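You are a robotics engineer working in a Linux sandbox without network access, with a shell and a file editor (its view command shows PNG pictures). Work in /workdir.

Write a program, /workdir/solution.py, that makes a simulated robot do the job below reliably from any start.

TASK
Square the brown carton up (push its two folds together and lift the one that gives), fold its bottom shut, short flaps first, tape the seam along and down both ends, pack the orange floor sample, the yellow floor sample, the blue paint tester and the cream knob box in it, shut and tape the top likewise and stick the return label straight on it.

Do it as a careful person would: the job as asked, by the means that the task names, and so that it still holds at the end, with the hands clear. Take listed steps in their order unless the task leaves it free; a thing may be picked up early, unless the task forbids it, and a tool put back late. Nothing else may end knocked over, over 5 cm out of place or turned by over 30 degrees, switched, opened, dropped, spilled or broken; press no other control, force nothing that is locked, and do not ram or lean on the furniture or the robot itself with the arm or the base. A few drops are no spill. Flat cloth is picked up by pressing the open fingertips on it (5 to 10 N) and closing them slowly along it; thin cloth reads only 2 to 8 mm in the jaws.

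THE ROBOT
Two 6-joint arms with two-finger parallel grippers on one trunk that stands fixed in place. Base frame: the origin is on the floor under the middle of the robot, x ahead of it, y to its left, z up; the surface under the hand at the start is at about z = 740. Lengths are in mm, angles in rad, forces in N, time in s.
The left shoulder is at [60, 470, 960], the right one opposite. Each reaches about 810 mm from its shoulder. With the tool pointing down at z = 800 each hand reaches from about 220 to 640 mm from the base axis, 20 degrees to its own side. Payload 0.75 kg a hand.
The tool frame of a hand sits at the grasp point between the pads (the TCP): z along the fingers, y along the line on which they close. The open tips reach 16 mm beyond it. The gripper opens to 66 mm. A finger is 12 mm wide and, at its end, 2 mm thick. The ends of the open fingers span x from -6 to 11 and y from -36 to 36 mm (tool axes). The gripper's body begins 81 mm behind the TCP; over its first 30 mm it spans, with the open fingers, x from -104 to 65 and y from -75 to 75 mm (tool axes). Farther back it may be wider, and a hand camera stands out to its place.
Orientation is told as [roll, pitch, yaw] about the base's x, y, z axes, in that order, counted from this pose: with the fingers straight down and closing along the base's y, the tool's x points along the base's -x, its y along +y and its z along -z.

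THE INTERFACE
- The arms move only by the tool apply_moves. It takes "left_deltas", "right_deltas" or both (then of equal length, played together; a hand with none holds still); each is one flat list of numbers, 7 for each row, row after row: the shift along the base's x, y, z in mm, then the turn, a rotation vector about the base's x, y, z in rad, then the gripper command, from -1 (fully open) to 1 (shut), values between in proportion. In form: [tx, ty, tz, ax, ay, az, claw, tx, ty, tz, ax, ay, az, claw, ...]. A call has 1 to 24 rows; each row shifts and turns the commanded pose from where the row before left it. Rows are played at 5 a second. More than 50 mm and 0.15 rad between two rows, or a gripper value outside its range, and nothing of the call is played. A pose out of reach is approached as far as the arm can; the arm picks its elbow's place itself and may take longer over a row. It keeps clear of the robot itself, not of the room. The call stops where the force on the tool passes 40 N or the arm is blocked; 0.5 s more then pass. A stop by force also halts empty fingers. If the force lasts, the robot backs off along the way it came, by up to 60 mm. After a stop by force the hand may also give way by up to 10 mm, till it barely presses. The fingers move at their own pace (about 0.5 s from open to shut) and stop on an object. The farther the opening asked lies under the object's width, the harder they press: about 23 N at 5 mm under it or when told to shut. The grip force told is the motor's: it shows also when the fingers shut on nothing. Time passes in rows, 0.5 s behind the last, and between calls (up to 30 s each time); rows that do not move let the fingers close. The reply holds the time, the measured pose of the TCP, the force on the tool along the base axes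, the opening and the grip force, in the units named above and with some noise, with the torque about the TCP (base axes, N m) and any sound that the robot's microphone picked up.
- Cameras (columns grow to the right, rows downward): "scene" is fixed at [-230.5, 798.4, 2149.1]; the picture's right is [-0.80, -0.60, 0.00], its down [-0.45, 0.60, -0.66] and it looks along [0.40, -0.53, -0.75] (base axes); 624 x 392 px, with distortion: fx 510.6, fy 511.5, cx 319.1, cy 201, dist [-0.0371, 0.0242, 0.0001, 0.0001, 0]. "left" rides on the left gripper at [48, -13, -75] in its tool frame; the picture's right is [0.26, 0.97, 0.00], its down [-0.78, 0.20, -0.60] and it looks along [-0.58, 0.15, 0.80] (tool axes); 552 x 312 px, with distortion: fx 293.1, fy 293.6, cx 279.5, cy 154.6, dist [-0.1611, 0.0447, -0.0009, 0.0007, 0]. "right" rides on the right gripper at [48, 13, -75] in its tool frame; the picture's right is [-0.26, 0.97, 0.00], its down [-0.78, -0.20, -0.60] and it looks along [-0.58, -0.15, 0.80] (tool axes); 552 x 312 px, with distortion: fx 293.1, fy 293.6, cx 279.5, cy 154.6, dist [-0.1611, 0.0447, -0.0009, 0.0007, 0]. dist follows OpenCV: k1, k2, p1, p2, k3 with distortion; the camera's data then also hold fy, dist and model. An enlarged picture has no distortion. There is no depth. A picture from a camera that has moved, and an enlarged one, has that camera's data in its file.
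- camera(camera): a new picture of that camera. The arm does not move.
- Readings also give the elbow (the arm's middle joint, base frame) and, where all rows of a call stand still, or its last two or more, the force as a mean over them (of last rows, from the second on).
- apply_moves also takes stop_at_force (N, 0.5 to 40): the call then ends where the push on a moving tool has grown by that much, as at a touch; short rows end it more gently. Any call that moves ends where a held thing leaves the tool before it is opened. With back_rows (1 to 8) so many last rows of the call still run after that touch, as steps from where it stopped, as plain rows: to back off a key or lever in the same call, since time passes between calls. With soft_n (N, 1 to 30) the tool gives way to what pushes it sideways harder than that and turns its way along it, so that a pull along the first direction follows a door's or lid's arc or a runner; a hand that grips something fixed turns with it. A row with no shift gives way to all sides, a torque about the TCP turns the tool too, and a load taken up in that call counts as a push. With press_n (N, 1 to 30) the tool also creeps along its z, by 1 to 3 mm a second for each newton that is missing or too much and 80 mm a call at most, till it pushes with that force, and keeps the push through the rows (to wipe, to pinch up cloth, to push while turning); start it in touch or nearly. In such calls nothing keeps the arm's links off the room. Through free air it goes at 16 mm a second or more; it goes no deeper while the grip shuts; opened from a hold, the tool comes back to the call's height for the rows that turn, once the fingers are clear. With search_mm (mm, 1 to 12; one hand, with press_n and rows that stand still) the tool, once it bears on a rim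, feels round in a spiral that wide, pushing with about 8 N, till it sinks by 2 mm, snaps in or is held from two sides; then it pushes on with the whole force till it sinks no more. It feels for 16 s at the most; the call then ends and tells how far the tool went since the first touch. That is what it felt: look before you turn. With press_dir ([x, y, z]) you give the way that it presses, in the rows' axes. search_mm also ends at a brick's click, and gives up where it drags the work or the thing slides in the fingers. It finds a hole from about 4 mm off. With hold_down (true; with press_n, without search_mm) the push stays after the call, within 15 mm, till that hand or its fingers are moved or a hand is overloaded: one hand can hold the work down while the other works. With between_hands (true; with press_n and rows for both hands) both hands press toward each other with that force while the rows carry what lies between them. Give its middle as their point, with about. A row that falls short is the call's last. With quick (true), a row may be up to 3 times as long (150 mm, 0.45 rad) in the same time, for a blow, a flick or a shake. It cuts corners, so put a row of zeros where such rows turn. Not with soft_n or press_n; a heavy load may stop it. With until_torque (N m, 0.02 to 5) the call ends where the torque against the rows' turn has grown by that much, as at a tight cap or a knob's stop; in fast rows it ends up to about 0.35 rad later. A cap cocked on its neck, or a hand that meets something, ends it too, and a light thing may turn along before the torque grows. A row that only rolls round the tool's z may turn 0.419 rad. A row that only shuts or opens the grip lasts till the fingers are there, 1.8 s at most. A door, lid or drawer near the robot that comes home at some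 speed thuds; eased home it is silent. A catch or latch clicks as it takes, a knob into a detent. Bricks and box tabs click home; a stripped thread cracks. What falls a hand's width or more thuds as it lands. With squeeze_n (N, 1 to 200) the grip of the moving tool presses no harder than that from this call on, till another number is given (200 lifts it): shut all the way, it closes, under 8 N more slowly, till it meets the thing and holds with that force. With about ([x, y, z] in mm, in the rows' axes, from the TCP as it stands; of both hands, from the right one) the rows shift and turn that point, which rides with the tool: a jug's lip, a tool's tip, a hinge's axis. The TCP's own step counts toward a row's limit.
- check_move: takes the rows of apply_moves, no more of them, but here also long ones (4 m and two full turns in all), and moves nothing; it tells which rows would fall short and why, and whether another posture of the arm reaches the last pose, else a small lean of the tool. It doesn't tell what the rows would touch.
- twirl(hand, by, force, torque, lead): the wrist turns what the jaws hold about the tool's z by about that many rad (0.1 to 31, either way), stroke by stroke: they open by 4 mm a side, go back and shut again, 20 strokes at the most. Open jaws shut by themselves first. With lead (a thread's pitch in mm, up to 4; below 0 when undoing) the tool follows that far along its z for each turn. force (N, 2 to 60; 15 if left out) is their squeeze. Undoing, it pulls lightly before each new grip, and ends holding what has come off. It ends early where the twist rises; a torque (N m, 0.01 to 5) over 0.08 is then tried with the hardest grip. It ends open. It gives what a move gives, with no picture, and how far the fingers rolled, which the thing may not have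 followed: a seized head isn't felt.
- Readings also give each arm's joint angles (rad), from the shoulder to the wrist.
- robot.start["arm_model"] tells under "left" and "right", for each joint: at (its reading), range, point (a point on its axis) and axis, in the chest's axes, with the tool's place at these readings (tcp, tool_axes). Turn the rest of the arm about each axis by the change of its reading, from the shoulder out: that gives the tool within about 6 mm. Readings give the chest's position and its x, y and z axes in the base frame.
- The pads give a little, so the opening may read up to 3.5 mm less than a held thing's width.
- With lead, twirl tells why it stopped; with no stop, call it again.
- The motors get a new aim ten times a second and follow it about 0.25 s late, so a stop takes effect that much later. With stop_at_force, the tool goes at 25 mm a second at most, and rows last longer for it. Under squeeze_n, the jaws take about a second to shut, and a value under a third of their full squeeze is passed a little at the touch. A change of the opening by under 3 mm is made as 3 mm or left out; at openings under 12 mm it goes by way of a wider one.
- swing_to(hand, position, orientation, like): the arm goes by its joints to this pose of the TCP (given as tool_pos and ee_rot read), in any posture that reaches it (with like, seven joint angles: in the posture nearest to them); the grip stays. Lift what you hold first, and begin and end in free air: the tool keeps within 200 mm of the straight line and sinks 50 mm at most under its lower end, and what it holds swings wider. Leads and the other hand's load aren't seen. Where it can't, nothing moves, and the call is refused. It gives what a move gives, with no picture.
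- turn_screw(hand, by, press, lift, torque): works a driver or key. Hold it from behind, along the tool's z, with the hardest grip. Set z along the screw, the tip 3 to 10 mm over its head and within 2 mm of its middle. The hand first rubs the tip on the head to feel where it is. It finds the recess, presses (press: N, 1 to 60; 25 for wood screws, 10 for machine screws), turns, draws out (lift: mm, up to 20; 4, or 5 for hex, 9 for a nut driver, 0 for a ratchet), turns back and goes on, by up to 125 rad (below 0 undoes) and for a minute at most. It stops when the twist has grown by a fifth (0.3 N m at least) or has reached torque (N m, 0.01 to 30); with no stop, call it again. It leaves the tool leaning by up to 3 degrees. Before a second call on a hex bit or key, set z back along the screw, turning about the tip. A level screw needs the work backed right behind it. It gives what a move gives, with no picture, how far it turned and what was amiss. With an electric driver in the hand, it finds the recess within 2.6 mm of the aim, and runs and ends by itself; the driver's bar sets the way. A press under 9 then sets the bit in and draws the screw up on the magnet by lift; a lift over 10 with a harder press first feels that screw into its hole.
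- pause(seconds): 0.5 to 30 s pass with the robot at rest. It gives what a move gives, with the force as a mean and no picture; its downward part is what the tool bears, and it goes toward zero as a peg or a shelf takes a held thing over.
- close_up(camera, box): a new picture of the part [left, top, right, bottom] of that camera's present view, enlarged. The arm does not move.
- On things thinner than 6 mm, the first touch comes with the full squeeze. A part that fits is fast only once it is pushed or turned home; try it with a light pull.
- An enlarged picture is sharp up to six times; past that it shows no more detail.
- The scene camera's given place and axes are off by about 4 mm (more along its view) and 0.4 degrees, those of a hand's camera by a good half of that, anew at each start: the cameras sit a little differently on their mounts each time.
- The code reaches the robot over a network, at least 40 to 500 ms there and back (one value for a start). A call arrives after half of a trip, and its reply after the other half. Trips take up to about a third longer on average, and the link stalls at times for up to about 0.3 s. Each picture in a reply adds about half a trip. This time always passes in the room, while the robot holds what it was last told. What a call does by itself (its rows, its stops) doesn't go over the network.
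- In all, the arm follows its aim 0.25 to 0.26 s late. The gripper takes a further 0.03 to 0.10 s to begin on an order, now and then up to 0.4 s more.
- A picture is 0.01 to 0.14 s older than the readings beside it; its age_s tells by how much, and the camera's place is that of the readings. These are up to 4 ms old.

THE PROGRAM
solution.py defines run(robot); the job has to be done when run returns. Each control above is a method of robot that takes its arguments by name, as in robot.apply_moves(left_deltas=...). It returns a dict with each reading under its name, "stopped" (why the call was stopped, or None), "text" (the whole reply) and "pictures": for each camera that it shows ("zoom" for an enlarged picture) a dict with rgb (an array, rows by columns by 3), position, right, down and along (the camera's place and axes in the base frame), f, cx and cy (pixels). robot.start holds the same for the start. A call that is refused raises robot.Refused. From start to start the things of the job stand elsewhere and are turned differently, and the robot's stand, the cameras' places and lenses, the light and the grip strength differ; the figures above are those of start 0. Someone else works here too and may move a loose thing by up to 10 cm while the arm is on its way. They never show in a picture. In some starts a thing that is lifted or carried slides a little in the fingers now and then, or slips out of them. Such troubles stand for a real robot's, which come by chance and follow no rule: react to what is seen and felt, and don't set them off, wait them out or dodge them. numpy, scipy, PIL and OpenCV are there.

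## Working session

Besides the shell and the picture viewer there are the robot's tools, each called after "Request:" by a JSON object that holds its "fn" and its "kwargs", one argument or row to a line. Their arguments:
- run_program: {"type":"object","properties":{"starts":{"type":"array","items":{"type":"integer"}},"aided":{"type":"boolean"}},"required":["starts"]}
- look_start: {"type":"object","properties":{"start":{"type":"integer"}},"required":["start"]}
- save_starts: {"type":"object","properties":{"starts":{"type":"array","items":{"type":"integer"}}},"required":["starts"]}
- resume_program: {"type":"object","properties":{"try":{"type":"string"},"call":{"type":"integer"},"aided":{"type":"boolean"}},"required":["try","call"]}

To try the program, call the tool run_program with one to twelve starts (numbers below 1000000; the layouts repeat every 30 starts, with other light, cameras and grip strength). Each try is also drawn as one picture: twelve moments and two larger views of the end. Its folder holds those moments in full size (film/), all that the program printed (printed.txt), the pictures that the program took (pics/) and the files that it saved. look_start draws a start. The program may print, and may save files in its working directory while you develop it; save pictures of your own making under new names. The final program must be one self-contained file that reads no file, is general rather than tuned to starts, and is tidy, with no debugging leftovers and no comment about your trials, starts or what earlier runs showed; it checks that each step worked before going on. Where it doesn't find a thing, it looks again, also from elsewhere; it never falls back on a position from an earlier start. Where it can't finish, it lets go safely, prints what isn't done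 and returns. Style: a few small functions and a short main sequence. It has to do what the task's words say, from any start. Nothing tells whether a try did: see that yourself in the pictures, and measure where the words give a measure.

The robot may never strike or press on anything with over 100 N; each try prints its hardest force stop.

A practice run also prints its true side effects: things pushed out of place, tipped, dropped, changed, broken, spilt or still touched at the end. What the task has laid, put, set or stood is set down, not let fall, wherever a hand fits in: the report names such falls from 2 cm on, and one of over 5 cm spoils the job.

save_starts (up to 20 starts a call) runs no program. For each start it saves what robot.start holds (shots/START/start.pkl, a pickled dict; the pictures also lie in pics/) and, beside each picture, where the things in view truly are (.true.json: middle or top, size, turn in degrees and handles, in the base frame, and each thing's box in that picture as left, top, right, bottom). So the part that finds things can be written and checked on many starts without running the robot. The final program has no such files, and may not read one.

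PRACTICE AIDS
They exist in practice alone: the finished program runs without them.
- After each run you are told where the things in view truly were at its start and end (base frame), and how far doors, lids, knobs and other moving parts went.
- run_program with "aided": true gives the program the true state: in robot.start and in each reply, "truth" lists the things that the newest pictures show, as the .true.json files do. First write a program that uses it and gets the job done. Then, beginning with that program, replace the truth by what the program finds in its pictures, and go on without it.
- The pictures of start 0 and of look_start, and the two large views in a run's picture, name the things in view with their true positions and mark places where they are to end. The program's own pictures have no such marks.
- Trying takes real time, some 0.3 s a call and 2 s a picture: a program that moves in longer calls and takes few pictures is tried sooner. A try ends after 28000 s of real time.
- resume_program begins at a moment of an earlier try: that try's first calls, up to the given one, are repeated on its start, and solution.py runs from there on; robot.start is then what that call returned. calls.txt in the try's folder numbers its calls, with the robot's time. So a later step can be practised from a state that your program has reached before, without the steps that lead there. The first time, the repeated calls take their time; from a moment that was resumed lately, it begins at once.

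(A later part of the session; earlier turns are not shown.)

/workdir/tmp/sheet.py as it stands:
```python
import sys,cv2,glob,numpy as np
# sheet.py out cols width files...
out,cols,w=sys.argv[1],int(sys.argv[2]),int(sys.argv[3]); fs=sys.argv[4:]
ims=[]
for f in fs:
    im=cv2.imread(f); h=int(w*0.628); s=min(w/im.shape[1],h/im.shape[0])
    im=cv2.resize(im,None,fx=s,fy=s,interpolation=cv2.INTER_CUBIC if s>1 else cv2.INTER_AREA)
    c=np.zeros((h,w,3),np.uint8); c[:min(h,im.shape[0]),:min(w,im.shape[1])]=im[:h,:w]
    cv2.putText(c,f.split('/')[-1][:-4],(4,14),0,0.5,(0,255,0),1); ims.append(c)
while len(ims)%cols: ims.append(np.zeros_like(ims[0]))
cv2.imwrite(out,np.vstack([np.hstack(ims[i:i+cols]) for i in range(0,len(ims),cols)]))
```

Request:
{"fn": "run_program", "kwargs": {
  "starts": [2013,2014,2015,2016,2017,2018,2019,2020,2021,2022,2023,2024]
}}

```text
start 2013: the program ran to its end; ended at 1644 s after 670 calls; force stops 0; side effects: none; picture: runs/116_start2013/film.png
truly, at the start (base frame, mm): brown carton middle [469.0, -87.0, 742.0], turned -67.0 degrees; orange floor sample middle [403.0, 109.0, 750.0], turned -27.0 degrees; brown carton inside top [428.0, -104.0, 823.0], turned -67.0 degrees; yellow floor sample middle [547.0, 210.0, 750.0], turned -1.0 degrees; blue paint tester middle [675.0, -162.0, 760.0], turned 14.0 degrees; cream knob box middle [613.0, 107.0, 759.0], turned -115.0 degrees; return label middle [725.0, -348.0, 815.0], turned -83.0 degrees; brown carton left bottom flap middle [377.0, -93.0, 748.0], turned to 0.0 degrees (shut 90.0, open 0.0); brown carton left wall middle [457.0, -59.0, 748.0], turned to 2.0 degrees (shut 90.0, open 0.0); brown carton left top flap middle [538.0, -25.0, 748.0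], turned to 0.0 degrees (shut 90.0, open 0.0); brown carton front bottom flap middle [385.0, -122.0, 742.0], turned to 0.0 degrees (shut 90.0, open 0.0); brown carton front top flap middle [553.0, -51.0, 742.0], turned to 0.0 degrees (shut 90.0, open 0.0)
truly, at the end (base frame, mm): brown carton middle [475.0, 29.0, 792.0], turned -73.0 degrees; return label middle [359.0, -2.0, 845.0], turned 19.0 degrees; red tape gun middle [501.0, -455.0, 769.0], turned 26.0 degrees; brown carton left wall middle [363.0, 113.0, 792.0], turned to 91.0 degrees (shut 90.0, open 0.0); brown carton left top flap middle [375.0, 74.0, 836.0], turned to 94.1 degrees (shut 90.0, open 0.0); brown carton right top flap middle [418.0, -62.0, 835.0], turned to 95.3 degrees (shut 90.0, open 0.0); brown carton right wall middle [429.0, -101.0, 792.0], turned to 91.0 degrees (shut 90.0, open 0.0)
truly, parts that move: brown carton left bottom flap turns from 90 (shut) to 0 (open) degrees: 0 at the start, -12.3 to 167.4 on the way, 89.7 at the end; brown carton left wall turns from 90 (shut) to 0 (open) degrees: 2 at the start, 2 to 135 on the way, 91 at the end; brown carton left top flap turns from 90 (shut) to 0 (open) degrees: 0 at the start, -13 to 166.2 on the way, 94.1 at the end; brown carton front bottom flap turns from 90 (shut) to 0 (open) degrees: 0 at the start, -0.1 to 90.5 on the way, 90 at the end; brown carton front top flap turns from 90 (shut) to 0 (open) degrees: 0 at the start, -1.6 to 90.6 on the way, 90.4 at the end; brown carton back bottom flap turns from 90 (shut) to 0 (open) degrees: 0 at the start, -81.7 to 90.7 on the way, 90 at the end; brown carton back wall turns from 90 (shut) to 0 (open) degrees: 178 at the start, 45 to 178 on the way, 89 at the end; brown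 carton back top flap turns from 90 (shut) to 0 (open) degrees: 0 at the start, -5.6 to 90.5 on the way, 90.5 at the end

start 2014: the program ran to its end; ended at 1671 s after 766 calls; force stops 0; side effects: none; picture: runs/116_start2014/film.png
truly, at the start (base frame, mm): brown carton middle [430.0, 92.0, 742.0], turned -79.0 degrees; orange floor sample middle [364.0, 264.0, 750.0], turned 164.0 degrees; brown carton inside top [386.0, 84.0, 823.0], turned -79.0 degrees; yellow floor sample middle [512.0, 346.0, 750.0], turned 107.0 degrees; blue paint tester middle [651.0, 128.0, 760.0], turned -68.0 degrees; cream knob box middle [634.0, 258.0, 759.0], turned -137.0 degrees; return label middle [718.0, -260.0, 815.0], turned -86.0 degrees; brown carton back bottom flap middle [370.0, -82.0, 751.0], turned to 0.0 degrees (shut 90.0, open 0.0); brown carton back wall middle [460.0, -65.0, 751.0], turned to 178.0 degrees (shut 90.0, open 0.0); brown carton front bottom flap middle [340.0, 75.0, 742.0], turned to 0.0 degrees (shut 90.0, open 0.0); brown carton left wall middle [425.0, 121.0, 748.0], turned to 2.0 degrees (shut 90.0, open 0.0); brown carton left bottom flap middle [339.0, 105.0, 748.0], turned to 0.0 degrees (shut 90.0, open 0.0); brown carton left top flap middle [511.0, 137.0, 748.0], turned to 0.0 degrees (shut 90.0, open 0.0); brown carton back top flap middle [549.0, -49.0, 751.0], turned to 0.0 degrees (shut 90.0, open 0.0); brown carton front top flap middle [520.0, 109.0, 742.0], turned to 0.0 degrees (shut 90.0, open 0.0); red tape gun middle [431.0, -336.0, 769.0], turned 8.0 degrees
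truly, at the end (base frame, mm): brown carton middle [475.0, 27.0, 792.0], turned -73.0 degrees; return label middle [718.0, -260.0, 815.0], turned -86.0 degrees; red tape gun middle [430.0, -335.0, 769.0], turned 7.0 degrees; brown carton left wall middle [364.0, 111.0, 792.0], turned to 90.2 degrees (shut 90.0, open 0.0); brown carton left top flap middle [376.0, 72.0, 836.0], turned to 93.7 degrees (shut 90.0, open 0.0); brown carton right top flap middle [417.0, -64.0, 836.0], turned to 94.5 degrees (shut 90.0, open 0.0); brown carton right wall middle [429.0, -103.0, 792.0], turned to 90.2 degrees (shut 90.0, open 0.0)
truly, parts that move: brown carton back bottom flap turns from 90 (shut) to 0 (open) degrees: 0 at the start, -82.5 to 90.7 on the way, 90 at the end; brown carton back wall turns from 90 (shut) to 0 (open) degrees: 178 at the start, 45 to 178 on the way, 89.8 at the end; brown carton front bottom flap turns from 90 (shut) to 0 (open) degrees: 0 at the start, -0.1 to 90.7 on the way, 90 at the end; brown carton left wall turns from 90 (shut) to 0 (open) degrees: 2 at the start, 2 to 135 on the way, 90.2 at the end; brown carton left bottom flap turns from 90 (shut) to 0 (open) degrees: 0 at the start, -14 to 167.3 on the way, 89.7 at the end; brown carton left top flap turns from 90 (shut) to 0 (open) degrees: 0 at the start, -12.6 to 166.1 on the way, 93.7 at the end; brown carton back top flap turns from 90 (shut) to 0 (open) degrees: 0 at the start, -3.7 to 90.6 on the way, 90.4 at the end; brown carton front top flap turns from 90 (shut) to 0 (open) degrees: 0 at the start, -0.9 to 90.6 on the way, 90.5 at the end
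Not yet done, lay the knob box ready: a move was stopped (stopped in row 4 (left hand): the held thing left the tool; the commanded pose is now the measured one)
Not yet done, stick label: the label does not hang from the fingers
Not yet done, stick label: the label does not hang from the fingers
Not yet done, stick label: the label does not hang from the fingers
Not yet done, stick label: the label does not hang from the fingers
Stopped: 'stick label' failed each time. Not done: label it, clear the hands

start 2015: the program ran to its end; ended at 1480 s after 659 calls; force stops 0; side effects: none; picture: runs/116_start2015/film.png
truly, at the start (base frame, mm): brown carton middle [421.0, 27.0, 742.0], turned -103.0 degrees; orange floor sample middle [314.0, 295.0, 750.0], turned -44.0 degrees; brown carton inside top [377.0, 37.0, 823.0], turned -103.0 degrees; yellow floor sample middle [489.0, 276.0, 750.0], turned 26.0 degrees; blue paint tester middle [624.0, 254.0, 760.0], turned 79.0 degrees; cream knob box middle [645.0, 72.0, 759.0], turned -26.0 degrees; return label middle [618.0, -178.0, 815.0], turned -104.0 degrees; brown carton back bottom flap middle [296.0, -108.0, 751.0], turned to 0.0 degrees (shut 90.0, open 0.0); brown carton back wall middle [385.0, -129.0, 751.0], turned to 178.0 degrees (shut 90.0, open 0.0); brown carton back top flap middle [474.0, -149.0, 751.0], turned to 0.0 degrees (shut 90.0, open 0.0); brown carton front bottom flap middle [332.0, 47.0, 742.0], turned to 0.0 degrees (shut 90.0, open 0.0); brown carton left bottom flap middle [342.0, 76.0, 748.0], turned to 0.0 degrees (shut 90.0, open 0.0); brown carton left wall middle [428.0, 56.0, 748.0], turned to 2.0 degrees (shut 90.0, open 0.0); brown carton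 front top flap middle [510.0, 6.0, 742.0], turned to 0.0 degrees (shut 90.0, open 0.0); brown carton left top flap middle [513.0, 37.0, 748.0], turned to 0.0 degrees (shut 90.0, open 0.0); label feeder middle [643.0, -184.0, 777.0], turned -104.0 degrees
truly, at the end (base frame, mm): brown carton middle [481.0, 26.0, 792.0], turned -73.0 degrees; return label middle [365.0, -6.0, 845.0], turned 20.0 degrees; red tape gun middle [463.0, -411.0, 769.0], turned -5.0 degrees; brown carton left wall middle [369.0, 112.0, 792.0], turned to 91.8 degrees (shut 90.0, open 0.0); brown carton left top flap middle [379.0, 73.0, 836.0], turned to 94.1 degrees (shut 90.0, open 0.0); brown carton right top flap middle [424.0, -63.0, 836.0], turned to 94.2 degrees (shut 90.0, open 0.0); brown carton right wall middle [434.0, -102.0, 792.0], turned to 91.8 degrees (shut 90.0, open 0.0)
truly, parts that move: brown carton back bottom flap turns from 90 (shut) to 0 (open) degrees: 0 at the start, -84.7 to 90.5 on the way, 90 at the end; brown carton back wall turns from 90 (shut) to 0 (open) degrees: 178 at the start, 45 to 178 on the way, 88.2 at the end; brown carton back top flap turns from 90 (shut) to 0 (open) degrees: 0 at the start, -4.9 to 90.4 on the way, 90.3 at the end; brown carton front bottom flap turns from 90 (shut) to 0 (open) degrees: 0 at the start, -0.1 to 90.5 on the way, 90 at the end; brown carton left bottom flap turns from 90 (shut) to 0 (open) degrees: 0 at the start, -13.6 to 167 on the way, 89.7 at the end; brown carton left wall turns from 90 (shut) to 0 (open) degrees: 2 at the start, 2 to 135 on the way, 91.8 at the end; brown carton front top flap turns from 90 (shut) to 0 (open) degrees: 0 at the start, -0.3 to 90.4 on the way, 90.3 at the end; brown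 carton left top flap turns from 90 (shut) to 0 (open) degrees: 0 at the start, -12.5 to 166.7 on the way, 94.1 at the end

start 2016: the program ran to its end; ended at 1473 s after 671 calls; force stops 0; side effects: none; picture: runs/116_start2016/film.png
truly, at the start (base frame, mm): brown carton middle [445.0, -122.0, 742.0], turned -93.0 degrees; orange floor sample middle [324.0, 214.0, 750.0], turned -110.0 degrees; brown carton inside top [401.0, -120.0, 823.0], turned -93.0 degrees; yellow floor sample middle [434.0, 134.0, 750.0], turned -94.0 degrees; blue paint tester middle [529.0, 230.0, 760.0], turned 75.0 degrees; cream knob box middle [634.0, -151.0, 759.0], turned 39.0 degrees; return label middle [695.0, -368.0, 815.0], turned -97.0 degrees; brown carton back bottom flap middle [346.0, -277.0, 751.0], turned to 0.0 degrees (shut 90.0, open 0.0); brown carton back wall middle [437.0, -282.0, 751.0], turned to 178.0 degrees (shut 90.0, open 0.0); brown carton front bottom flap middle [354.0, -117.0, 742.0], turned to 0.0 degrees (shut 90.0, open 0.0); brown carton left bottom flap middle [359.0, -87.0, 748.0], turned to 0.0 degrees (shut 90.0, open 0.0); brown carton left wall middle [447.0, -92.0, 748.0], turned to 2.0 degrees (shut 90.0, open 0.0); brown carton back top flap middle [528.0, -286.0, 751.0], turned to 0.0 degrees (shut 90.0, open 0.0); brown carton front top flap middle [536.0, -127.0, 742.0], turned to 0.0 degrees (shut 90.0, open 0.0); brown carton left top flap middle [534.0, -96.0, 748.0], turned to 0.0 degrees (shut 90.0, open 0.0); red tape gun middle [471.0, -503.0, 769.0], turned 19.0 degrees
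truly, at the end (base frame, mm): brown carton middle [475.0, 25.0, 792.0], turned -73.0 degrees; return label middle [359.0, -7.0, 845.0], turned 18.0 degrees; red tape gun middle [469.0, -507.0, 769.0], turned 17.0 degrees; brown carton left wall middle [363.0, 110.0, 792.0], turned to 91.7 degrees (shut 90.0, open 0.0); brown carton left top flap middle [374.0, 71.0, 836.0], turned to 94.4 degrees (shut 90.0, open 0.0); brown carton right top flap middle [418.0, -65.0, 836.0], turned to 93.8 degrees (shut 90.0, open 0.0); brown carton right wall middle [429.0, -104.0, 792.0], turned to 91.7 degrees (shut 90.0, open 0.0)
truly, parts that move: brown carton back bottom flap turns from 90 (shut) to 0 (open) degrees: 0 at the start, -74.6 to 90.5 on the way, 90 at the end; brown carton back wall turns from 90 (shut) to 0 (open) degrees: 178 at the start, 45 to 178 on the way, 88.3 at the end; brown carton front bottom flap turns from 90 (shut) to 0 (open) degrees: 0 at the start, -0.2 to 90.5 on the way, 90 at the end; brown carton left bottom flap turns from 90 (shut) to 0 (open) degrees: 0 at the start, -13.4 to 167 on the way, 89.7 at the end; brown carton left wall turns from 90 (shut) to 0 (open) degrees: 2 at the start, 2 to 135 on the way, 91.7 at the end; brown carton back top flap turns from 90 (shut) to 0 (open) degrees: 0 at the start, -3.8 to 90.4 on the way, 90.4 at the end; brown carton front top flap turns from 90 (shut) to 0 (open) degrees: 0 at the start, 0 to 90.5 on the way, 90.3 at the end; brown carton left top flap turns from 90 (shut) to 0 (open) degrees: 0 at the start, -13.6 to 166.9 on the way, 94.4 at the end

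start 2017: the program ran to its end; ended at 1517 s after 666 calls; force stops 0; side effects: none; picture: runs/116_start2017/film.png
truly, at the start (base frame, mm): brown carton middle [422.0, 41.0, 742.0], turned -103.0 degrees; orange floor sample middle [401.0, 266.0, 750.0], turned 153.0 degrees; brown carton inside top [378.0, 51.0, 823.0], turned -103.0 degrees; yellow floor sample middle [620.0, 181.0, 750.0], turned 36.0 degrees; blue paint tester middle [609.0, 42.0, 760.0], turned 129.0 degrees; cream knob box middle [611.0, -182.0, 759.0], turned -8.0 degrees; return label middle [697.0, -332.0, 815.0], turned -89.0 degrees; brown carton left bottom flap middle [343.0, 90.0, 748.0], turned to 0.0 degrees (shut 90.0, open 0.0); brown carton front bottom flap middle [333.0, 61.0, 742.0], turned to 0.0 degrees (shut 90.0, open 0.0); brown carton left wall middle [428.0, 70.0, 748.0], turned to 2.0 degrees (shut 90.0, open 0.0); brown carton left top flap middle [514.0, 50.0, 748.0], turned to 0.0 degrees (shut 90.0, open 0.0); brown carton back bottom flap middle [296.0, -94.0, 751.0], turned to 0.0 degrees (shut 90.0, open 0.0); brown carton back wall middle [385.0, -115.0, 751.0], turned to 178.0 degrees (shut 90.0, open 0.0); red tape gun middle [436.0, -469.0, 769.0], turned 1.0 degrees; brown carton back top flap middle [474.0, -136.0, 751.0], turned to 0.0 degrees (shut 90.0, open 0.0)
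truly, at the end (base frame, mm): brown carton middle [475.0, 37.0, 792.0], turned -72.0 degrees; return label middle [361.0, 4.0, 845.0], turned 18.0 degrees; red tape gun middle [427.0, -470.0, 769.0], turned 6.0 degrees; brown carton left wall middle [362.0, 116.0, 792.0], turned to 89.2 degrees (shut 90.0, open 0.0); brown carton left top flap middle [375.0, 78.0, 837.0], turned to 92.9 degrees (shut 90.0, open 0.0); brown carton right top flap middle [419.0, -58.0, 837.0], turned to 92.8 degrees (shut 90.0, open 0.0); brown carton right wall middle [433.0, -96.0, 792.0], turned to 89.2 degrees (shut 90.0, open 0.0)
truly, parts that move: brown carton left bottom flap turns from 90 (shut) to 0 (open) degrees: 0 at the start, -12.9 to 167.3 on the way, 89.7 at the end; brown carton front bottom flap turns from 90 (shut) to 0 (open) degrees: 0 at the start, -0.1 to 90.6 on the way, 90 at the end; brown carton left wall turns from 90 (shut) to 0 (open) degrees: 2 at the start, 2 to 135 on the way, 89.2 at the end; brown carton left top flap turns from 90 (shut) to 0 (open) degrees: 0 at the start, -12 to 164.9 on the way, 92.9 at the end; brown carton back bottom flap turns from 90 (shut) to 0 (open) degrees: 0 at the start, -84.4 to 90.6 on the way, 90 at the end; brown carton back wall turns from 90 (shut) to 0 (open) degrees: 178 at the start, 45 to 178 on the way, 90.8 at the end; brown carton back top flap turns from 90 (shut) to 0 (open) degrees: 0 at the start, -4.4 to 90.5 on the way, 90.4 at the end; brown carton front top flap turns from 90 (shut) to 0 (open) degrees: 0 at the start, -0.7 to 90.5 on the way, 90.4 at the end

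start 2018: the program ran to its end; ended at 2123 s after 855 calls; force stops 0; side effects: none; picture: runs/116_start2018/film.png
truly, at the start (base frame, mm): brown carton middle [389.0, -96.0, 742.0], turned -91.0 degrees; orange floor sample middle [596.0, 168.0, 750.0], turned -157.0 degrees; brown carton inside top [344.0, -95.0, 823.0], turned -91.0 degrees; yellow floor sample middle [458.0, 96.0, 750.0], turned -106.0 degrees; blue paint tester middle [619.0, -120.0, 760.0], turned -15.0 degrees; cream knob box middle [597.0, 37.0, 759.0], turned 54.0 degrees; return label middle [664.0, -390.0, 815.0], turned -90.0 degrees; brown carton back wall middle [387.0, -256.0, 751.0], turned to 178.0 degrees (shut 90.0, open 0.0); brown carton back bottom flap middle [296.0, -254.0, 751.0], turned to 0.0 degrees (shut 90.0, open 0.0); brown carton back top flap middle [478.0, -257.0, 751.0], turned to 0.0 degrees (shut 90.0, open 0.0); brown carton front bottom flap middle [298.0, -94.0, 742.0], turned to 0.0 degrees (shut 90.0, open 0.0); brown carton left wall middle [389.0, -66.0, 748.0], turned to 2.0 degrees (shut 90.0, open 0.0); brown carton left bottom flap middle [302.0, -64.0, 748.0], turned to 0.0 degrees (shut 90.0, open 0.0); brown carton front top flap middle [480.0, -97.0, 742.0], turned to 0.0 degrees (shut 90.0, open 0.0); brown carton left top flap middle [477.0, -67.0, 748.0], turned to 0.0 degrees (shut 90.0, open 0.0); red tape gun middle [435.0, -489.0, 769.0], turned 5.0 degrees
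truly, at the end (base frame, mm): brown carton middle [478.0, 29.0, 792.0], turned -73.0 degrees; return label middle [361.0, -5.0, 845.0], turned 15.0 degrees; red tape gun middle [440.0, -489.0, 769.0], turned 3.0 degrees; brown carton left wall middle [366.0, 112.0, 792.0], turned to 90.2 degrees (shut 90.0, open 0.0); brown carton left top flap middle [378.0, 73.0, 835.0], turned to 95.3 degrees (shut 90.0, open 0.0); brown carton right top flap middle [421.0, -63.0, 836.0], turned to 94.5 degrees (shut 90.0, open 0.0); brown carton right wall middle [433.0, -102.0, 792.0], turned to 90.2 degrees (shut 90.0, open 0.0)
truly, parts that move: brown carton back wall turns from 90 (shut) to 0 (open) degrees: 178 at the start, 45 to 178 on the way, 89.8 at the end; brown carton back bottom flap turns from 90 (shut) to 0 (open) degrees: 0 at the start, -78.9 to 90.7 on the way, 90 at the end; brown carton back top flap turns from 90 (shut) to 0 (open) degrees: 0 at the start, -4.2 to 90.6 on the way, 90.6 at the end; brown carton front bottom flap turns from 90 (shut) to 0 (open) degrees: 0 at the start, -0.5 to 90.7 on the way, 90 at the end; brown carton left wall turns from 90 (shut) to 0 (open) degrees: 2 at the start, 2 to 135 on the way, 90.2 at the end; brown carton left bottom flap turns from 90 (shut) to 0 (open) degrees: 0 at the start, -13.7 to 167.3 on the way, 89.7 at the end; brown carton front top flap turns from 90 (shut) to 0 (open) degrees: 0 at the start, -1.5 to 90.6 on the way, 90.5 at the end; brown carton left top flap turns from 90 (shut) to 0 (open) degrees: 0 at the start, -13 to 167 on the way, 95.3 at the end
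Not yet done, lay the paint tester ready: a move was stopped (stopped in row 4 (left hand): the held thing left the tool; the commanded pose is now the measured one)
Not yet done, pack one: a move was stopped (stopped in row 4 (left hand): the held thing left the tool; the commanded pose is now the measured one)
Not yet done, stick label: it did not take
Not yet done, stick label: the label was not found
Not yet done, stick label: the label was not found
Not yet done, stick label: the label was not found
Stopped: 'stick label' failed each time. Not done: label it, clear the hands

start 2019: the program ran to its end; ended at 1592 s after 672 calls; force stops 0; side effects: none; picture: runs/116_start2019/film.png
truly, at the start (base frame, mm): brown carton middle [407.0, 27.0, 742.0], turned -94.0 degrees; orange floor sample middle [570.0, 204.0, 750.0], turned -65.0 degrees; brown carton inside top [362.0, 30.0, 823.0], turned -94.0 degrees; yellow floor sample middle [320.0, 301.0, 750.0], turned -70.0 degrees; blue paint tester middle [453.0, 229.0, 760.0], turned -92.0 degrees; cream knob box middle [475.0, 313.0, 759.0], turned -174.0 degrees; return label middle [642.0, -227.0, 815.0], turned -79.0 degrees; brown carton back bottom flap middle [305.0, -126.0, 751.0], turned to 0.0 degrees (shut 90.0, open 0.0); brown carton front bottom flap middle [316.0, 33.0, 742.0], turned to 0.0 degrees (shut 90.0, open 0.0); brown carton left bottom flap middle [322.0, 63.0, 748.0], turned to 0.0 degrees (shut 90.0, open 0.0); brown carton back wall middle [396.0, -132.0, 751.0], turned to 178.0 degrees (shut 90.0, open 0.0); brown carton left wall middle [409.0, 57.0, 748.0], turned to 2.0 degrees (shut 90.0, open 0.0); brown carton back top flap middle [487.0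, -138.0, 751.0], turned to 0.0 degrees (shut 90.0, open 0.0); brown carton front top flap middle [498.0, 21.0, 742.0], turned to 0.0 degrees (shut 90.0, open 0.0); brown carton left top flap middle [496.0, 52.0, 748.0], turned to 0.0 degrees (shut 90.0, open 0.0); carton leaflet middle [760.0, 136.0, 873.0], turned -90.0 degrees
truly, at the end (base frame, mm): brown carton middle [477.0, 34.0, 792.0], turned -72.0 degrees; return label middle [364.0, -4.0, 845.0], turned 15.0 degrees; red tape gun middle [418.0, -345.0, 769.0], turned -2.0 degrees; brown carton left wall middle [364.0, 116.0, 792.0], turned to 91.3 degrees (shut 90.0, open 0.0); brown carton left top flap middle [375.0, 77.0, 835.0], turned to 95.4 degrees (shut 90.0, open 0.0); brown carton right top flap middle [422.0, -58.0, 836.0], turned to 94.4 degrees (shut 90.0, open 0.0); brown carton right wall middle [434.0, -97.0, 792.0], turned to 91.3 degrees (shut 90.0, open 0.0)
truly, parts that move: brown carton back bottom flap turns from 90 (shut) to 0 (open) degrees: 0 at the start, -79.3 to 90.5 on the way, 90 at the end; brown carton front bottom flap turns from 90 (shut) to 0 (open) degrees: 0 at the start, -0.1 to 90.5 on the way, 90 at the end; brown carton left bottom flap turns from 90 (shut) to 0 (open) degrees: 0 at the start, -14.5 to 167.1 on the way, 89.7 at the end; brown carton back wall turns from 90 (shut) to 0 (open) degrees: 178 at the start, 45 to 178 on the way, 88.7 at the end; brown carton left wall turns from 90 (shut) to 0 (open) degrees: 2 at the start, 2 to 135 on the way, 91.3 at the end; brown carton back top flap turns from 90 (shut) to 0 (open) degrees: 0 at the start, -4.4 to 90.5 on the way, 90.4 at the end; brown carton front top flap turns from 90 (shut) to 0 (open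) degrees: 0 at the start, -0.9 to 90.5 on the way, 90.4 at the end; brown carton left top flap turns from 90 (shut) to 0 (open) degrees: 0 at the start, -13.4 to 166.8 on the way, 95.4 at the end
Not yet done, lay the yellow sample ready: the yellow sample is not in the fingers
Not yet done, pack one: the yellow sample cannot be reached

start 2020: the program ran to its end; ended at 1674 s after 745 calls; force stops 0; side effects: none; picture: runs/116_start2020/film.png
truly, at the start (base frame, mm): brown carton middle [417.0, -7.0, 742.0], turned -89.0 degrees; orange floor sample middle [363.0, 224.0, 750.0], turned 74.0 degrees; brown carton inside top [372.0, -8.0, 823.0], turned -89.0 degrees; yellow floor sample middle [515.0, 245.0, 750.0], turned 118.0 degrees; blue paint tester middle [682.0, -153.0, 760.0], turned 103.0 degrees; cream knob box middle [650.0, 290.0, 759.0], turned -74.0 degrees; return label middle [710.0, -297.0, 815.0], turned -85.0 degrees; brown carton left bottom flap middle [329.0, 21.0, 748.0], turned to 0.0 degrees (shut 90.0, open 0.0); brown carton left wall middle [416.0, 23.0, 748.0], turned to 2.0 degrees (shut 90.0, open 0.0); brown carton front bottom flap middle [326.0, -9.0, 742.0], turned to 0.0 degrees (shut 90.0, open 0.0); brown carton left top flap middle [504.0, 24.0, 748.0], turned to 0.0 degrees (shut 90.0, open 0.0); brown carton front top flap middle [508.0, -6.0, 742.0], turned to 0.0 degrees (shut 90.0, open 0.0)
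truly, at the end (base frame, mm): brown carton middle [481.0, 22.0, 792.0], turned -73.0 degrees; return label middle [364.0, -8.0, 845.0], turned 17.0 degrees; red tape gun middle [510.0, -448.0, 769.0], turned 9.0 degrees; brown carton left wall middle [370.0, 108.0, 792.0], turned to 92.1 degrees (shut 90.0, open 0.0); brown carton left top flap middle [380.0, 69.0, 837.0], turned to 92.9 degrees (shut 90.0, open 0.0); brown carton right top flap middle [424.0, -67.0, 837.0], turned to 92.4 degrees (shut 90.0, open 0.0); brown carton right wall middle [434.0, -106.0, 792.0], turned to 92.1 degrees (shut 90.0, open 0.0)
truly, parts that move: brown carton left bottom flap turns from 90 (shut) to 0 (open) degrees: 0 at the start, -14.4 to 167.1 on the way, 89.7 at the end; brown carton left wall turns from 90 (shut) to 0 (open) degrees: 2 at the start, 2 to 135 on the way, 92.1 at the end; brown carton front bottom flap turns from 90 (shut) to 0 (open) degrees: 0 at the start, -0.1 to 90.4 on the way, 90 at the end; brown carton left top flap turns from 90 (shut) to 0 (open) degrees: 0 at the start, -12.9 to 165 on the way, 92.9 at the end; brown carton front top flap turns from 90 (shut) to 0 (open) degrees: 0 at the start, -1.4 to 90.4 on the way, 90.3 at the end; brown carton back bottom flap turns from 90 (shut) to 0 (open) degrees: 0 at the start, -80.6 to 90.5 on the way, 90 at the end; brown carton right wall turns from 90 (shut) to 0 (open) degrees: 2 at the start, 2 to 135 on the way, 92.1 at the end; brown carton back wall turns from 90 (shut) to 0 (open) degrees: 178 at the start, 45 to 178 on the way, 87.9 at the end
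Not yet done, lay the knob box ready: a move was stopped (stopped in row 4 (left hand): the held thing left the tool; the commanded pose is now the measured one)
Not yet done, lay the yellow sample ready: a move was stopped (stopped in row 4 (left hand): the held thing left the tool; the commanded pose is now the measured one)
Not yet done, pack one: a move was stopped (stopped in row 4 (left hand): the held thing left the tool; the commanded pose is now the measured one)

start 2021: the program ran to its end; ended at 1690 s after 776 calls; force stops 0; side effects: none; picture: runs/116_start2021/film.png
truly, at the start (base frame, mm): brown carton middle [417.0, -47.0, 742.0], turned -94.0 degrees; orange floor sample middle [530.0, 137.0, 750.0], turned -98.0 degrees; brown carton inside top [373.0, -44.0, 823.0], turned -94.0 degrees; yellow floor sample middle [417.0, 195.0, 750.0], turned 90.0 degrees; blue paint tester middle [596.0, -84.0, 760.0], turned -59.0 degrees; cream knob box middle [602.0, -221.0, 759.0], turned -149.0 degrees; return label middle [665.0, -362.0, 815.0], turned -100.0 degrees; brown carton left bottom flap middle [332.0, -11.0, 748.0], turned to 0.0 degrees (shut 90.0, open 0.0); brown carton back bottom flap middle [315.0, -200.0, 751.0], turned to 0.0 degrees (shut 90.0, open 0.0); brown carton back wall middle [406.0, -206.0, 751.0], turned to 178.0 degrees (shut 90.0, open 0.0); brown carton left wall middle [420.0, -17.0, 748.0], turned to 2.0 degrees (shut 90.0, open 0.0); brown carton front bottom flap middle [326.0, -40.0, 742.0], turned to 0.0 degrees (shut 90.0, open 0.0); brown carton back top flap middle [497.0, -213.0, 751.0], turned to 0.0 degrees (shut 90.0, open 0.0); brown carton left top flap middle [507.0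, -23.0, 748.0], turned to 0.0 degrees (shut 90.0, open 0.0); brown carton front top flap middle [509.0, -53.0, 742.0], turned to 0.0 degrees (shut 90.0, open 0.0); red tape gun middle [436.0, -507.0, 769.0], turned 6.0 degrees
truly, at the end (base frame, mm): brown carton middle [472.0, 30.0, 792.0], turned -74.0 degrees; return label middle [357.0, -7.0, 845.0], turned 16.0 degrees; red tape gun middle [432.0, -514.0, 769.0], turned 6.0 degrees; brown carton left wall middle [363.0, 114.0, 792.0], turned to 89.3 degrees (shut 90.0, open 0.0); brown carton left top flap middle [374.0, 75.0, 836.0], turned to 94.1 degrees (shut 90.0, open 0.0); brown carton right top flap middle [413.0, -62.0, 836.0], turned to 94.7 degrees (shut 90.0, open 0.0); brown carton right wall middle [424.0, -101.0, 792.0], turned to 89.3 degrees (shut 90.0, open 0.0)
truly, parts that move: brown carton left bottom flap turns from 90 (shut) to 0 (open) degrees: 0 at the start, -12.6 to 167.3 on the way, 89.7 at the end; brown carton back bottom flap turns from 90 (shut) to 0 (open) degrees: 0 at the start, -81.6 to 90.7 on the way, 90 at the end; brown carton back wall turns from 90 (shut) to 0 (open) degrees: 178 at the start, 45 to 178 on the way, 90.7 at the end; brown carton left wall turns from 90 (shut) to 0 (open) degrees: 2 at the start, 2 to 135 on the way, 89.3 at the end; brown carton front bottom flap turns from 90 (shut) to 0 (open) degrees: 0 at the start, -0.1 to 90.6 on the way, 90 at the end; brown carton back top flap turns from 90 (shut) to 0 (open) degrees: 0 at the start, -4.8 to 90.5 on the way, 90.5 at the end; brown carton left top flap turns from 90 (shut) to 0 (open) degrees: 0 at the start, -12.4 to 166.6 on the way, 94.1 at the end; brown carton front top flap turns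 from 90 (shut) to 0 (open) degrees: 0 at the start, -0.9 to 90.5 on the way, 90.4 at the end
Not yet done, pack one: the knob box cannot be reached

start 2022: the program ran to its end; ended at 1632 s after 646 calls; force stops 0; side effects: none; picture: runs/116_start2022/film.png
truly, at the start (base frame, mm): brown carton middle [371.0, 54.0, 742.0], turned -67.0 degrees; orange floor sample middle [326.0, 259.0, 750.0], turned -98.0 degrees; brown carton inside top [330.0, 37.0, 823.0], turned -67.0 degrees; yellow floor sample middle [455.0, 279.0, 750.0], turned -180.0 degrees; blue paint tester middle [452.0, 381.0, 760.0], turned 48.0 degrees; cream knob box middle [591.0, 57.0, 759.0], turned -119.0 degrees; return label middle [648.0, -198.0, 815.0], turned -83.0 degrees; brown carton back bottom flap middle [348.0, -128.0, 751.0], turned to 0.0 degrees (shut 90.0, open 0.0); brown carton back wall middle [433.0, -93.0, 751.0], turned to 178.0 degrees (shut 90.0, open 0.0); brown carton front bottom flap middle [287.0, 19.0, 742.0], turned to 0.0 degrees (shut 90.0, open 0.0); brown carton left bottom flap middle [279.0, 49.0, 748.0], turned to 0.0 degrees (shut 90.0, open 0.0); brown carton left wall middle [360.0, 82.0, 748.0], turned to 2.0 degrees (shut 90.0, open 0.0); brown carton back top flap middle [517.0, -58.0, 751.0], turned to 0.0 degrees (shut 90.0, open 0.0); brown carton front top flap middle [456.0, 89.0, 742.0], turned to 0.0 degrees (shut 90.0, open 0.0); brown carton left top flap middle [441.0, 116.0, 748.0], turned to 0.0 degrees (shut 90.0, open 0.0); red tape gun middle [424.0, -347.0, 769.0], turned -13.0 degrees
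truly, at the end (base frame, mm): brown carton middle [478.0, 28.0, 792.0], turned -74.0 degrees; return label middle [365.0, -4.0, 845.0], turned 16.0 degrees; red tape gun middle [420.0, -347.0, 769.0], turned -15.0 degrees; brown carton left wall middle [368.0, 111.0, 792.0], turned to 89.1 degrees (shut 90.0, open 0.0); brown carton left top flap middle [380.0, 72.0, 836.0], turned to 94.3 degrees (shut 90.0, open 0.0); brown carton right top flap middle [419.0, -65.0, 836.0], turned to 94.4 degrees (shut 90.0, open 0.0); brown carton right wall middle [431.0, -104.0, 792.0], turned to 89.1 degrees (shut 90.0, open 0.0)
truly, parts that move: brown carton back bottom flap turns from 90 (shut) to 0 (open) degrees: 0 at the start, -78.1 to 90.6 on the way, 90 at the end; brown carton back wall turns from 90 (shut) to 0 (open) degrees: 178 at the start, 45 to 178 on the way, 90.9 at the end; brown carton front bottom flap turns from 90 (shut) to 0 (open) degrees: 0 at the start, -0.1 to 90.6 on the way, 90 at the end; brown carton left bottom flap turns from 90 (shut) to 0 (open) degrees: 0 at the start, -13.7 to 167 on the way, 89.7 at the end; brown carton left wall turns from 90 (shut) to 0 (open) degrees: 2 at the start, 2 to 135 on the way, 89.1 at the end; brown carton back top flap turns from 90 (shut) to 0 (open) degrees: 0 at the start, -4 to 90.5 on the way, 90.5 at the end; brown carton front top flap turns from 90 (shut) to 0 (open) degrees: 0 at the start, -1.5 to 90.6 on the way, 90.5 at the end; brown carton left top flap turns from 90 (shut) to 0 (open) degrees: 0 at the start, -13.1 to 166.1 on the way, 94.3 at the end
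Not yet done, lay the orange sample ready: a move was stopped (stopped in row 4 (left hand): the held thing left the tool; the commanded pose is now the measured one)

start 2023: the program ran to its end; ended at 1629 s after 663 calls; force stops 0; side effects: none; picture: runs/116_start2023/film.png
truly, at the start (base frame, mm): brown carton middle [428.0, 20.0, 742.0], turned -90.0 degrees; orange floor sample middle [639.0, 151.0, 750.0], turned -146.0 degrees; brown carton inside top [383.0, 20.0, 823.0], turned -90.0 degrees; yellow floor sample middle [430.0, 284.0, 750.0], turned 90.0 degrees; blue paint tester middle [337.0, 178.0, 760.0], turned 119.0 degrees; cream knob box middle [613.0, 246.0, 759.0], turned -172.0 degrees; return label middle [648.0, -250.0, 815.0], turned -90.0 degrees; brown carton back bottom flap middle [337.0, -140.0, 751.0], turned to 0.0 degrees (shut 90.0, open 0.0); brown carton right bottom flap middle [341.0, -170.0, 745.0], turned to -0.0 degrees (shut 90.0, open 0.0); brown carton front bottom flap middle [337.0, 20.0, 742.0], turned to 0.0 degrees (shut 90.0, open 0.0); brown carton left bottom flap middle [341.0, 50.0, 748.0], turned to 0.0 degrees (shut 90.0, open 0.0); brown carton back wall middle [428.0, -140.0, 751.0], turned to 178.0 degrees (shut 90.0, open 0.0); brown carton left wall middle [428.0, 50.0, 748.0], turned to 2.0 degrees (shut 90.0, open 0.0); brown carton right wall middle [428.0, -170.0, 745.0], turned to 2.0 degrees (shut 90.0, open 0.0); brown carton left top flap middle [515.0, 50.0, 748.0], turned to 0.0 degrees (shut 90.0, open 0.0); brown carton back top flap middle [519.0, -140.0, 751.0], turned to 0.0 degrees (shut 90.0, open 0.0)
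truly, at the end (base frame, mm): brown carton middle [479.0, 25.0, 792.0], turned -73.0 degrees; return label middle [365.0, -10.0, 845.0], turned 17.0 degrees; red tape gun middle [446.0, -374.0, 769.0], turned 0.0 degrees; brown carton left wall middle [368.0, 110.0, 792.0], turned to 90.6 degrees (shut 90.0, open 0.0); brown carton left top flap middle [379.0, 71.0, 837.0], turned to 93.7 degrees (shut 90.0, open 0.0); brown carton right top flap middle [421.0, -66.0, 836.0], turned to 94.7 degrees (shut 90.0, open 0.0); brown carton right wall middle [432.0, -105.0, 792.0], turned to 90.6 degrees (shut 90.0, open 0.0)
truly, parts that move: brown carton back bottom flap turns from 90 (shut) to 0 (open) degrees: 0 at the start, -83 to 90.7 on the way, 90 at the end; brown carton right bottom flap turns from 90 (shut) to 0 (open) degrees: -0 at the start, -9 to 166.4 on the way, 89.7 at the end; brown carton front bottom flap turns from 90 (shut) to 0 (open) degrees: 0 at the start, -0.1 to 90.6 on the way, 90 at the end; brown carton left bottom flap turns from 90 (shut) to 0 (open) degrees: 0 at the start, -12.7 to 167.2 on the way, 89.7 at the end; brown carton back wall turns from 90 (shut) to 0 (open) degrees: 178 at the start, 45 to 178 on the way, 89.4 at the end; brown carton left wall turns from 90 (shut) to 0 (open) degrees: 2 at the start, 2 to 135 on the way, 90.6 at the end; brown carton right wall turns from 90 (shut) to 0 (open) degrees: 2 at the start, 2 to 135 on the way, 90.6 at the end; brown carton left top flap turns from 90 (shut) to 0 (open) degrees: 0 at the start, -13.1 to 165.7 on the way, 93.7 at the end

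start 2024: the program ran to its end; ended at 1449 s after 627 calls; force stops 0; side effects: none; picture: runs/116_start2024/film.png
truly, at the start (base frame, mm): brown carton middle [478.0, 70.0, 742.0], turned -90.0 degrees; orange floor sample middle [380.0, 326.0, 750.0], turned -67.0 degrees; brown carton inside top [433.0, 70.0, 823.0], turned -90.0 degrees; yellow floor sample middle [466.0, 275.0, 750.0], turned -92.0 degrees; blue paint tester middle [548.0, 285.0, 760.0], turned -141.0 degrees; cream knob box middle [728.0, 265.0, 759.0], turned -72.0 degrees; return label middle [698.0, -200.0, 815.0], turned -90.0 degrees; brown carton back bottom flap middle [387.0, -90.0, 751.0], turned to 0.0 degrees (shut 90.0, open 0.0); brown carton front bottom flap middle [387.0, 70.0, 742.0], turned to 0.0 degrees (shut 90.0, open 0.0); brown carton back wall middle [478.0, -90.0, 751.0], turned to 178.0 degrees (shut 90.0, open 0.0); brown carton left bottom flap middle [391.0, 100.0, 748.0], turned to 0.0 degrees (shut 90.0, open 0.0); brown carton left wall middle [478.0, 100.0, 748.0], turned to 2.0 degrees (shut 90.0, open 0.0); brown carton back top flap middle [569.0, -90.0, 751.0], turned to 0.0 degrees (shut 90.0, open 0.0); brown carton front top flap middle [569.0, 70.0, 742.0], turned to 0.0 degrees (shut 90.0, open 0.0); brown carton left top flap middle [565.0, 100.0, 748.0], turned to 0.0 degrees (shut 90.0, open 0.0); red tape gun middle [502.0, -318.0, 769.0], turned 5.0 degrees
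truly, at the end (base frame, mm): brown carton middle [479.0, 30.0, 792.0], turned -72.0 degrees; return label middle [368.0, -4.0, 845.0], turned 16.0 degrees; red tape gun middle [492.0, -318.0, 769.0], turned 3.0 degrees; brown carton left wall middle [367.0, 113.0, 792.0], turned to 90.3 degrees (shut 90.0, open 0.0); brown carton left top flap middle [379.0, 74.0, 838.0], turned to 92.2 degrees (shut 90.0, open 0.0); brown carton right top flap middle [423.0, -62.0, 837.0], turned to 93.6 degrees (shut 90.0, open 0.0); brown carton right wall middle [434.0, -100.0, 792.0], turned to 90.3 degrees (shut 90.0, open 0.0)
truly, parts that move: brown carton back bottom flap turns from 90 (shut) to 0 (open) degrees: 0 at the start, -82.3 to 90.6 on the way, 90 at the end; brown carton front bottom flap turns from 90 (shut) to 0 (open) degrees: 0 at the start, -0.1 to 90.7 on the way, 90 at the end; brown carton back wall turns from 90 (shut) to 0 (open) degrees: 178 at the start, 45 to 178 on the way, 89.7 at the end; brown carton left bottom flap turns from 90 (shut) to 0 (open) degrees: 0 at the start, -13.6 to 167.4 on the way, 89.7 at the end; brown carton left wall turns from 90 (shut) to 0 (open) degrees: 2 at the start, 2 to 135 on the way, 90.3 at the end; brown carton back top flap turns from 90 (shut) to 0 (open) degrees: 0 at the start, -4 to 90.5 on the way, 90.4 at the end; brown carton front top flap turns from 90 (shut) to 0 (open) degrees: 0 at the start, -2.6 to 90.5 on the way, 90.4 at the end; brown carton left top flap turns from 90 (shut) to 0 (open) degrees: 0 at the start, -13.8 to 162.5 on the way, 92.2 at the end
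```

```bash
cd /workdir; for s in 2014 2018; do ls runs/116_start$s/pics | grep png | sort -n | tail -32 | sed 's/.png//' | tr '\n' ' '; echo; done
```

```text
650_left 653_right 655_left 658_right 661_left 665_right 678_left 680_right 683_right 686_right 702_left 704_left 713_left 715_right 717_right 720_right 736_left 738_left 748_left 750_right 752_right 755_right 770_left 772_left 782_left 784_right 786_right 789_right 805_left 807_left 817_left 819_right 
821_right 823_right 825_right 827_right 829_right 832_right 834_right 836_right 847_left 849_right 851_right 853_right 855_right 857_right 859_right 861_right 864_right 866_right 868_right 879_left 881_right 883_right 885_right 887_right 889_right 891_right 893_right 895_right 898_right 900_right 911_left 913_right 
```

```bash
cd /workdir; P=runs/116_start2014/pics; python3 tmp/sheet.py tmp/a.png 4 420 $P/683_right.png $P/686_right.png $P/702_left.png $P/717_right.png $P/720_right.png $P/736_left.png $P/755_right.png $P/789_right.png runs/116_start2018/pics/{847_left,849_right,879_left,881_right,911_left,913_right}.png runs/116_start2018/film/11*.png runs/116_start2014/film/11*.png; awk '$1>=632 && $1<=672 {printf "%s:%s:%s ", $1,$2,substr($4,1,5)}' runs/116_start2014/calls.txt; ls runs/116_start2018/pics | grep png | sort -n | tail -44 | head -14 | tr '\n' ' '
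```

```text
632:1384.0:apply 633:1386.2:apply 634:1387.0:apply 635:1387.8:apply 636:1389.2:apply 637:1393.7:apply 638:1399.2:apply 639:1404.6:apply 640:1408.2:apply 641:1409.2:apply 642:1410.0:apply 643:1410.8:apply 644:1414.2:apply 645:1414.3:camer 646:1417.0:apply 647:1417.1:camer 648:1418.0:apply 649:1419.4:apply 650:1420.2:apply 651:1421.8:apply 652:1426.0:apply 653:1430.9:apply 654:1431.9:apply 655:1436.7:apply 656:1436.8:camer 657:1441.5:apply 658:1441.6:camer 659:1447.6:apply 660:1447.7:camer 661:1453.5:apply 662:1455.2:apply 663:1455.2:camer 664:1456.5:apply 665:1457.3:apply 666:1458.1:apply 667:1460.3:apply 668:1461.1:apply 669:1461.9:apply 670:1463.3:apply 671:1467.7:apply 672:1473.2:apply 743_left.png 747_right.png 749_left.png 752_right.png 764_left.png 766_right.png 769_right.png 773_right.png 788_left.png 815_left.png 817_right.png 819_right.png 821_right.png 823_right.png 
```

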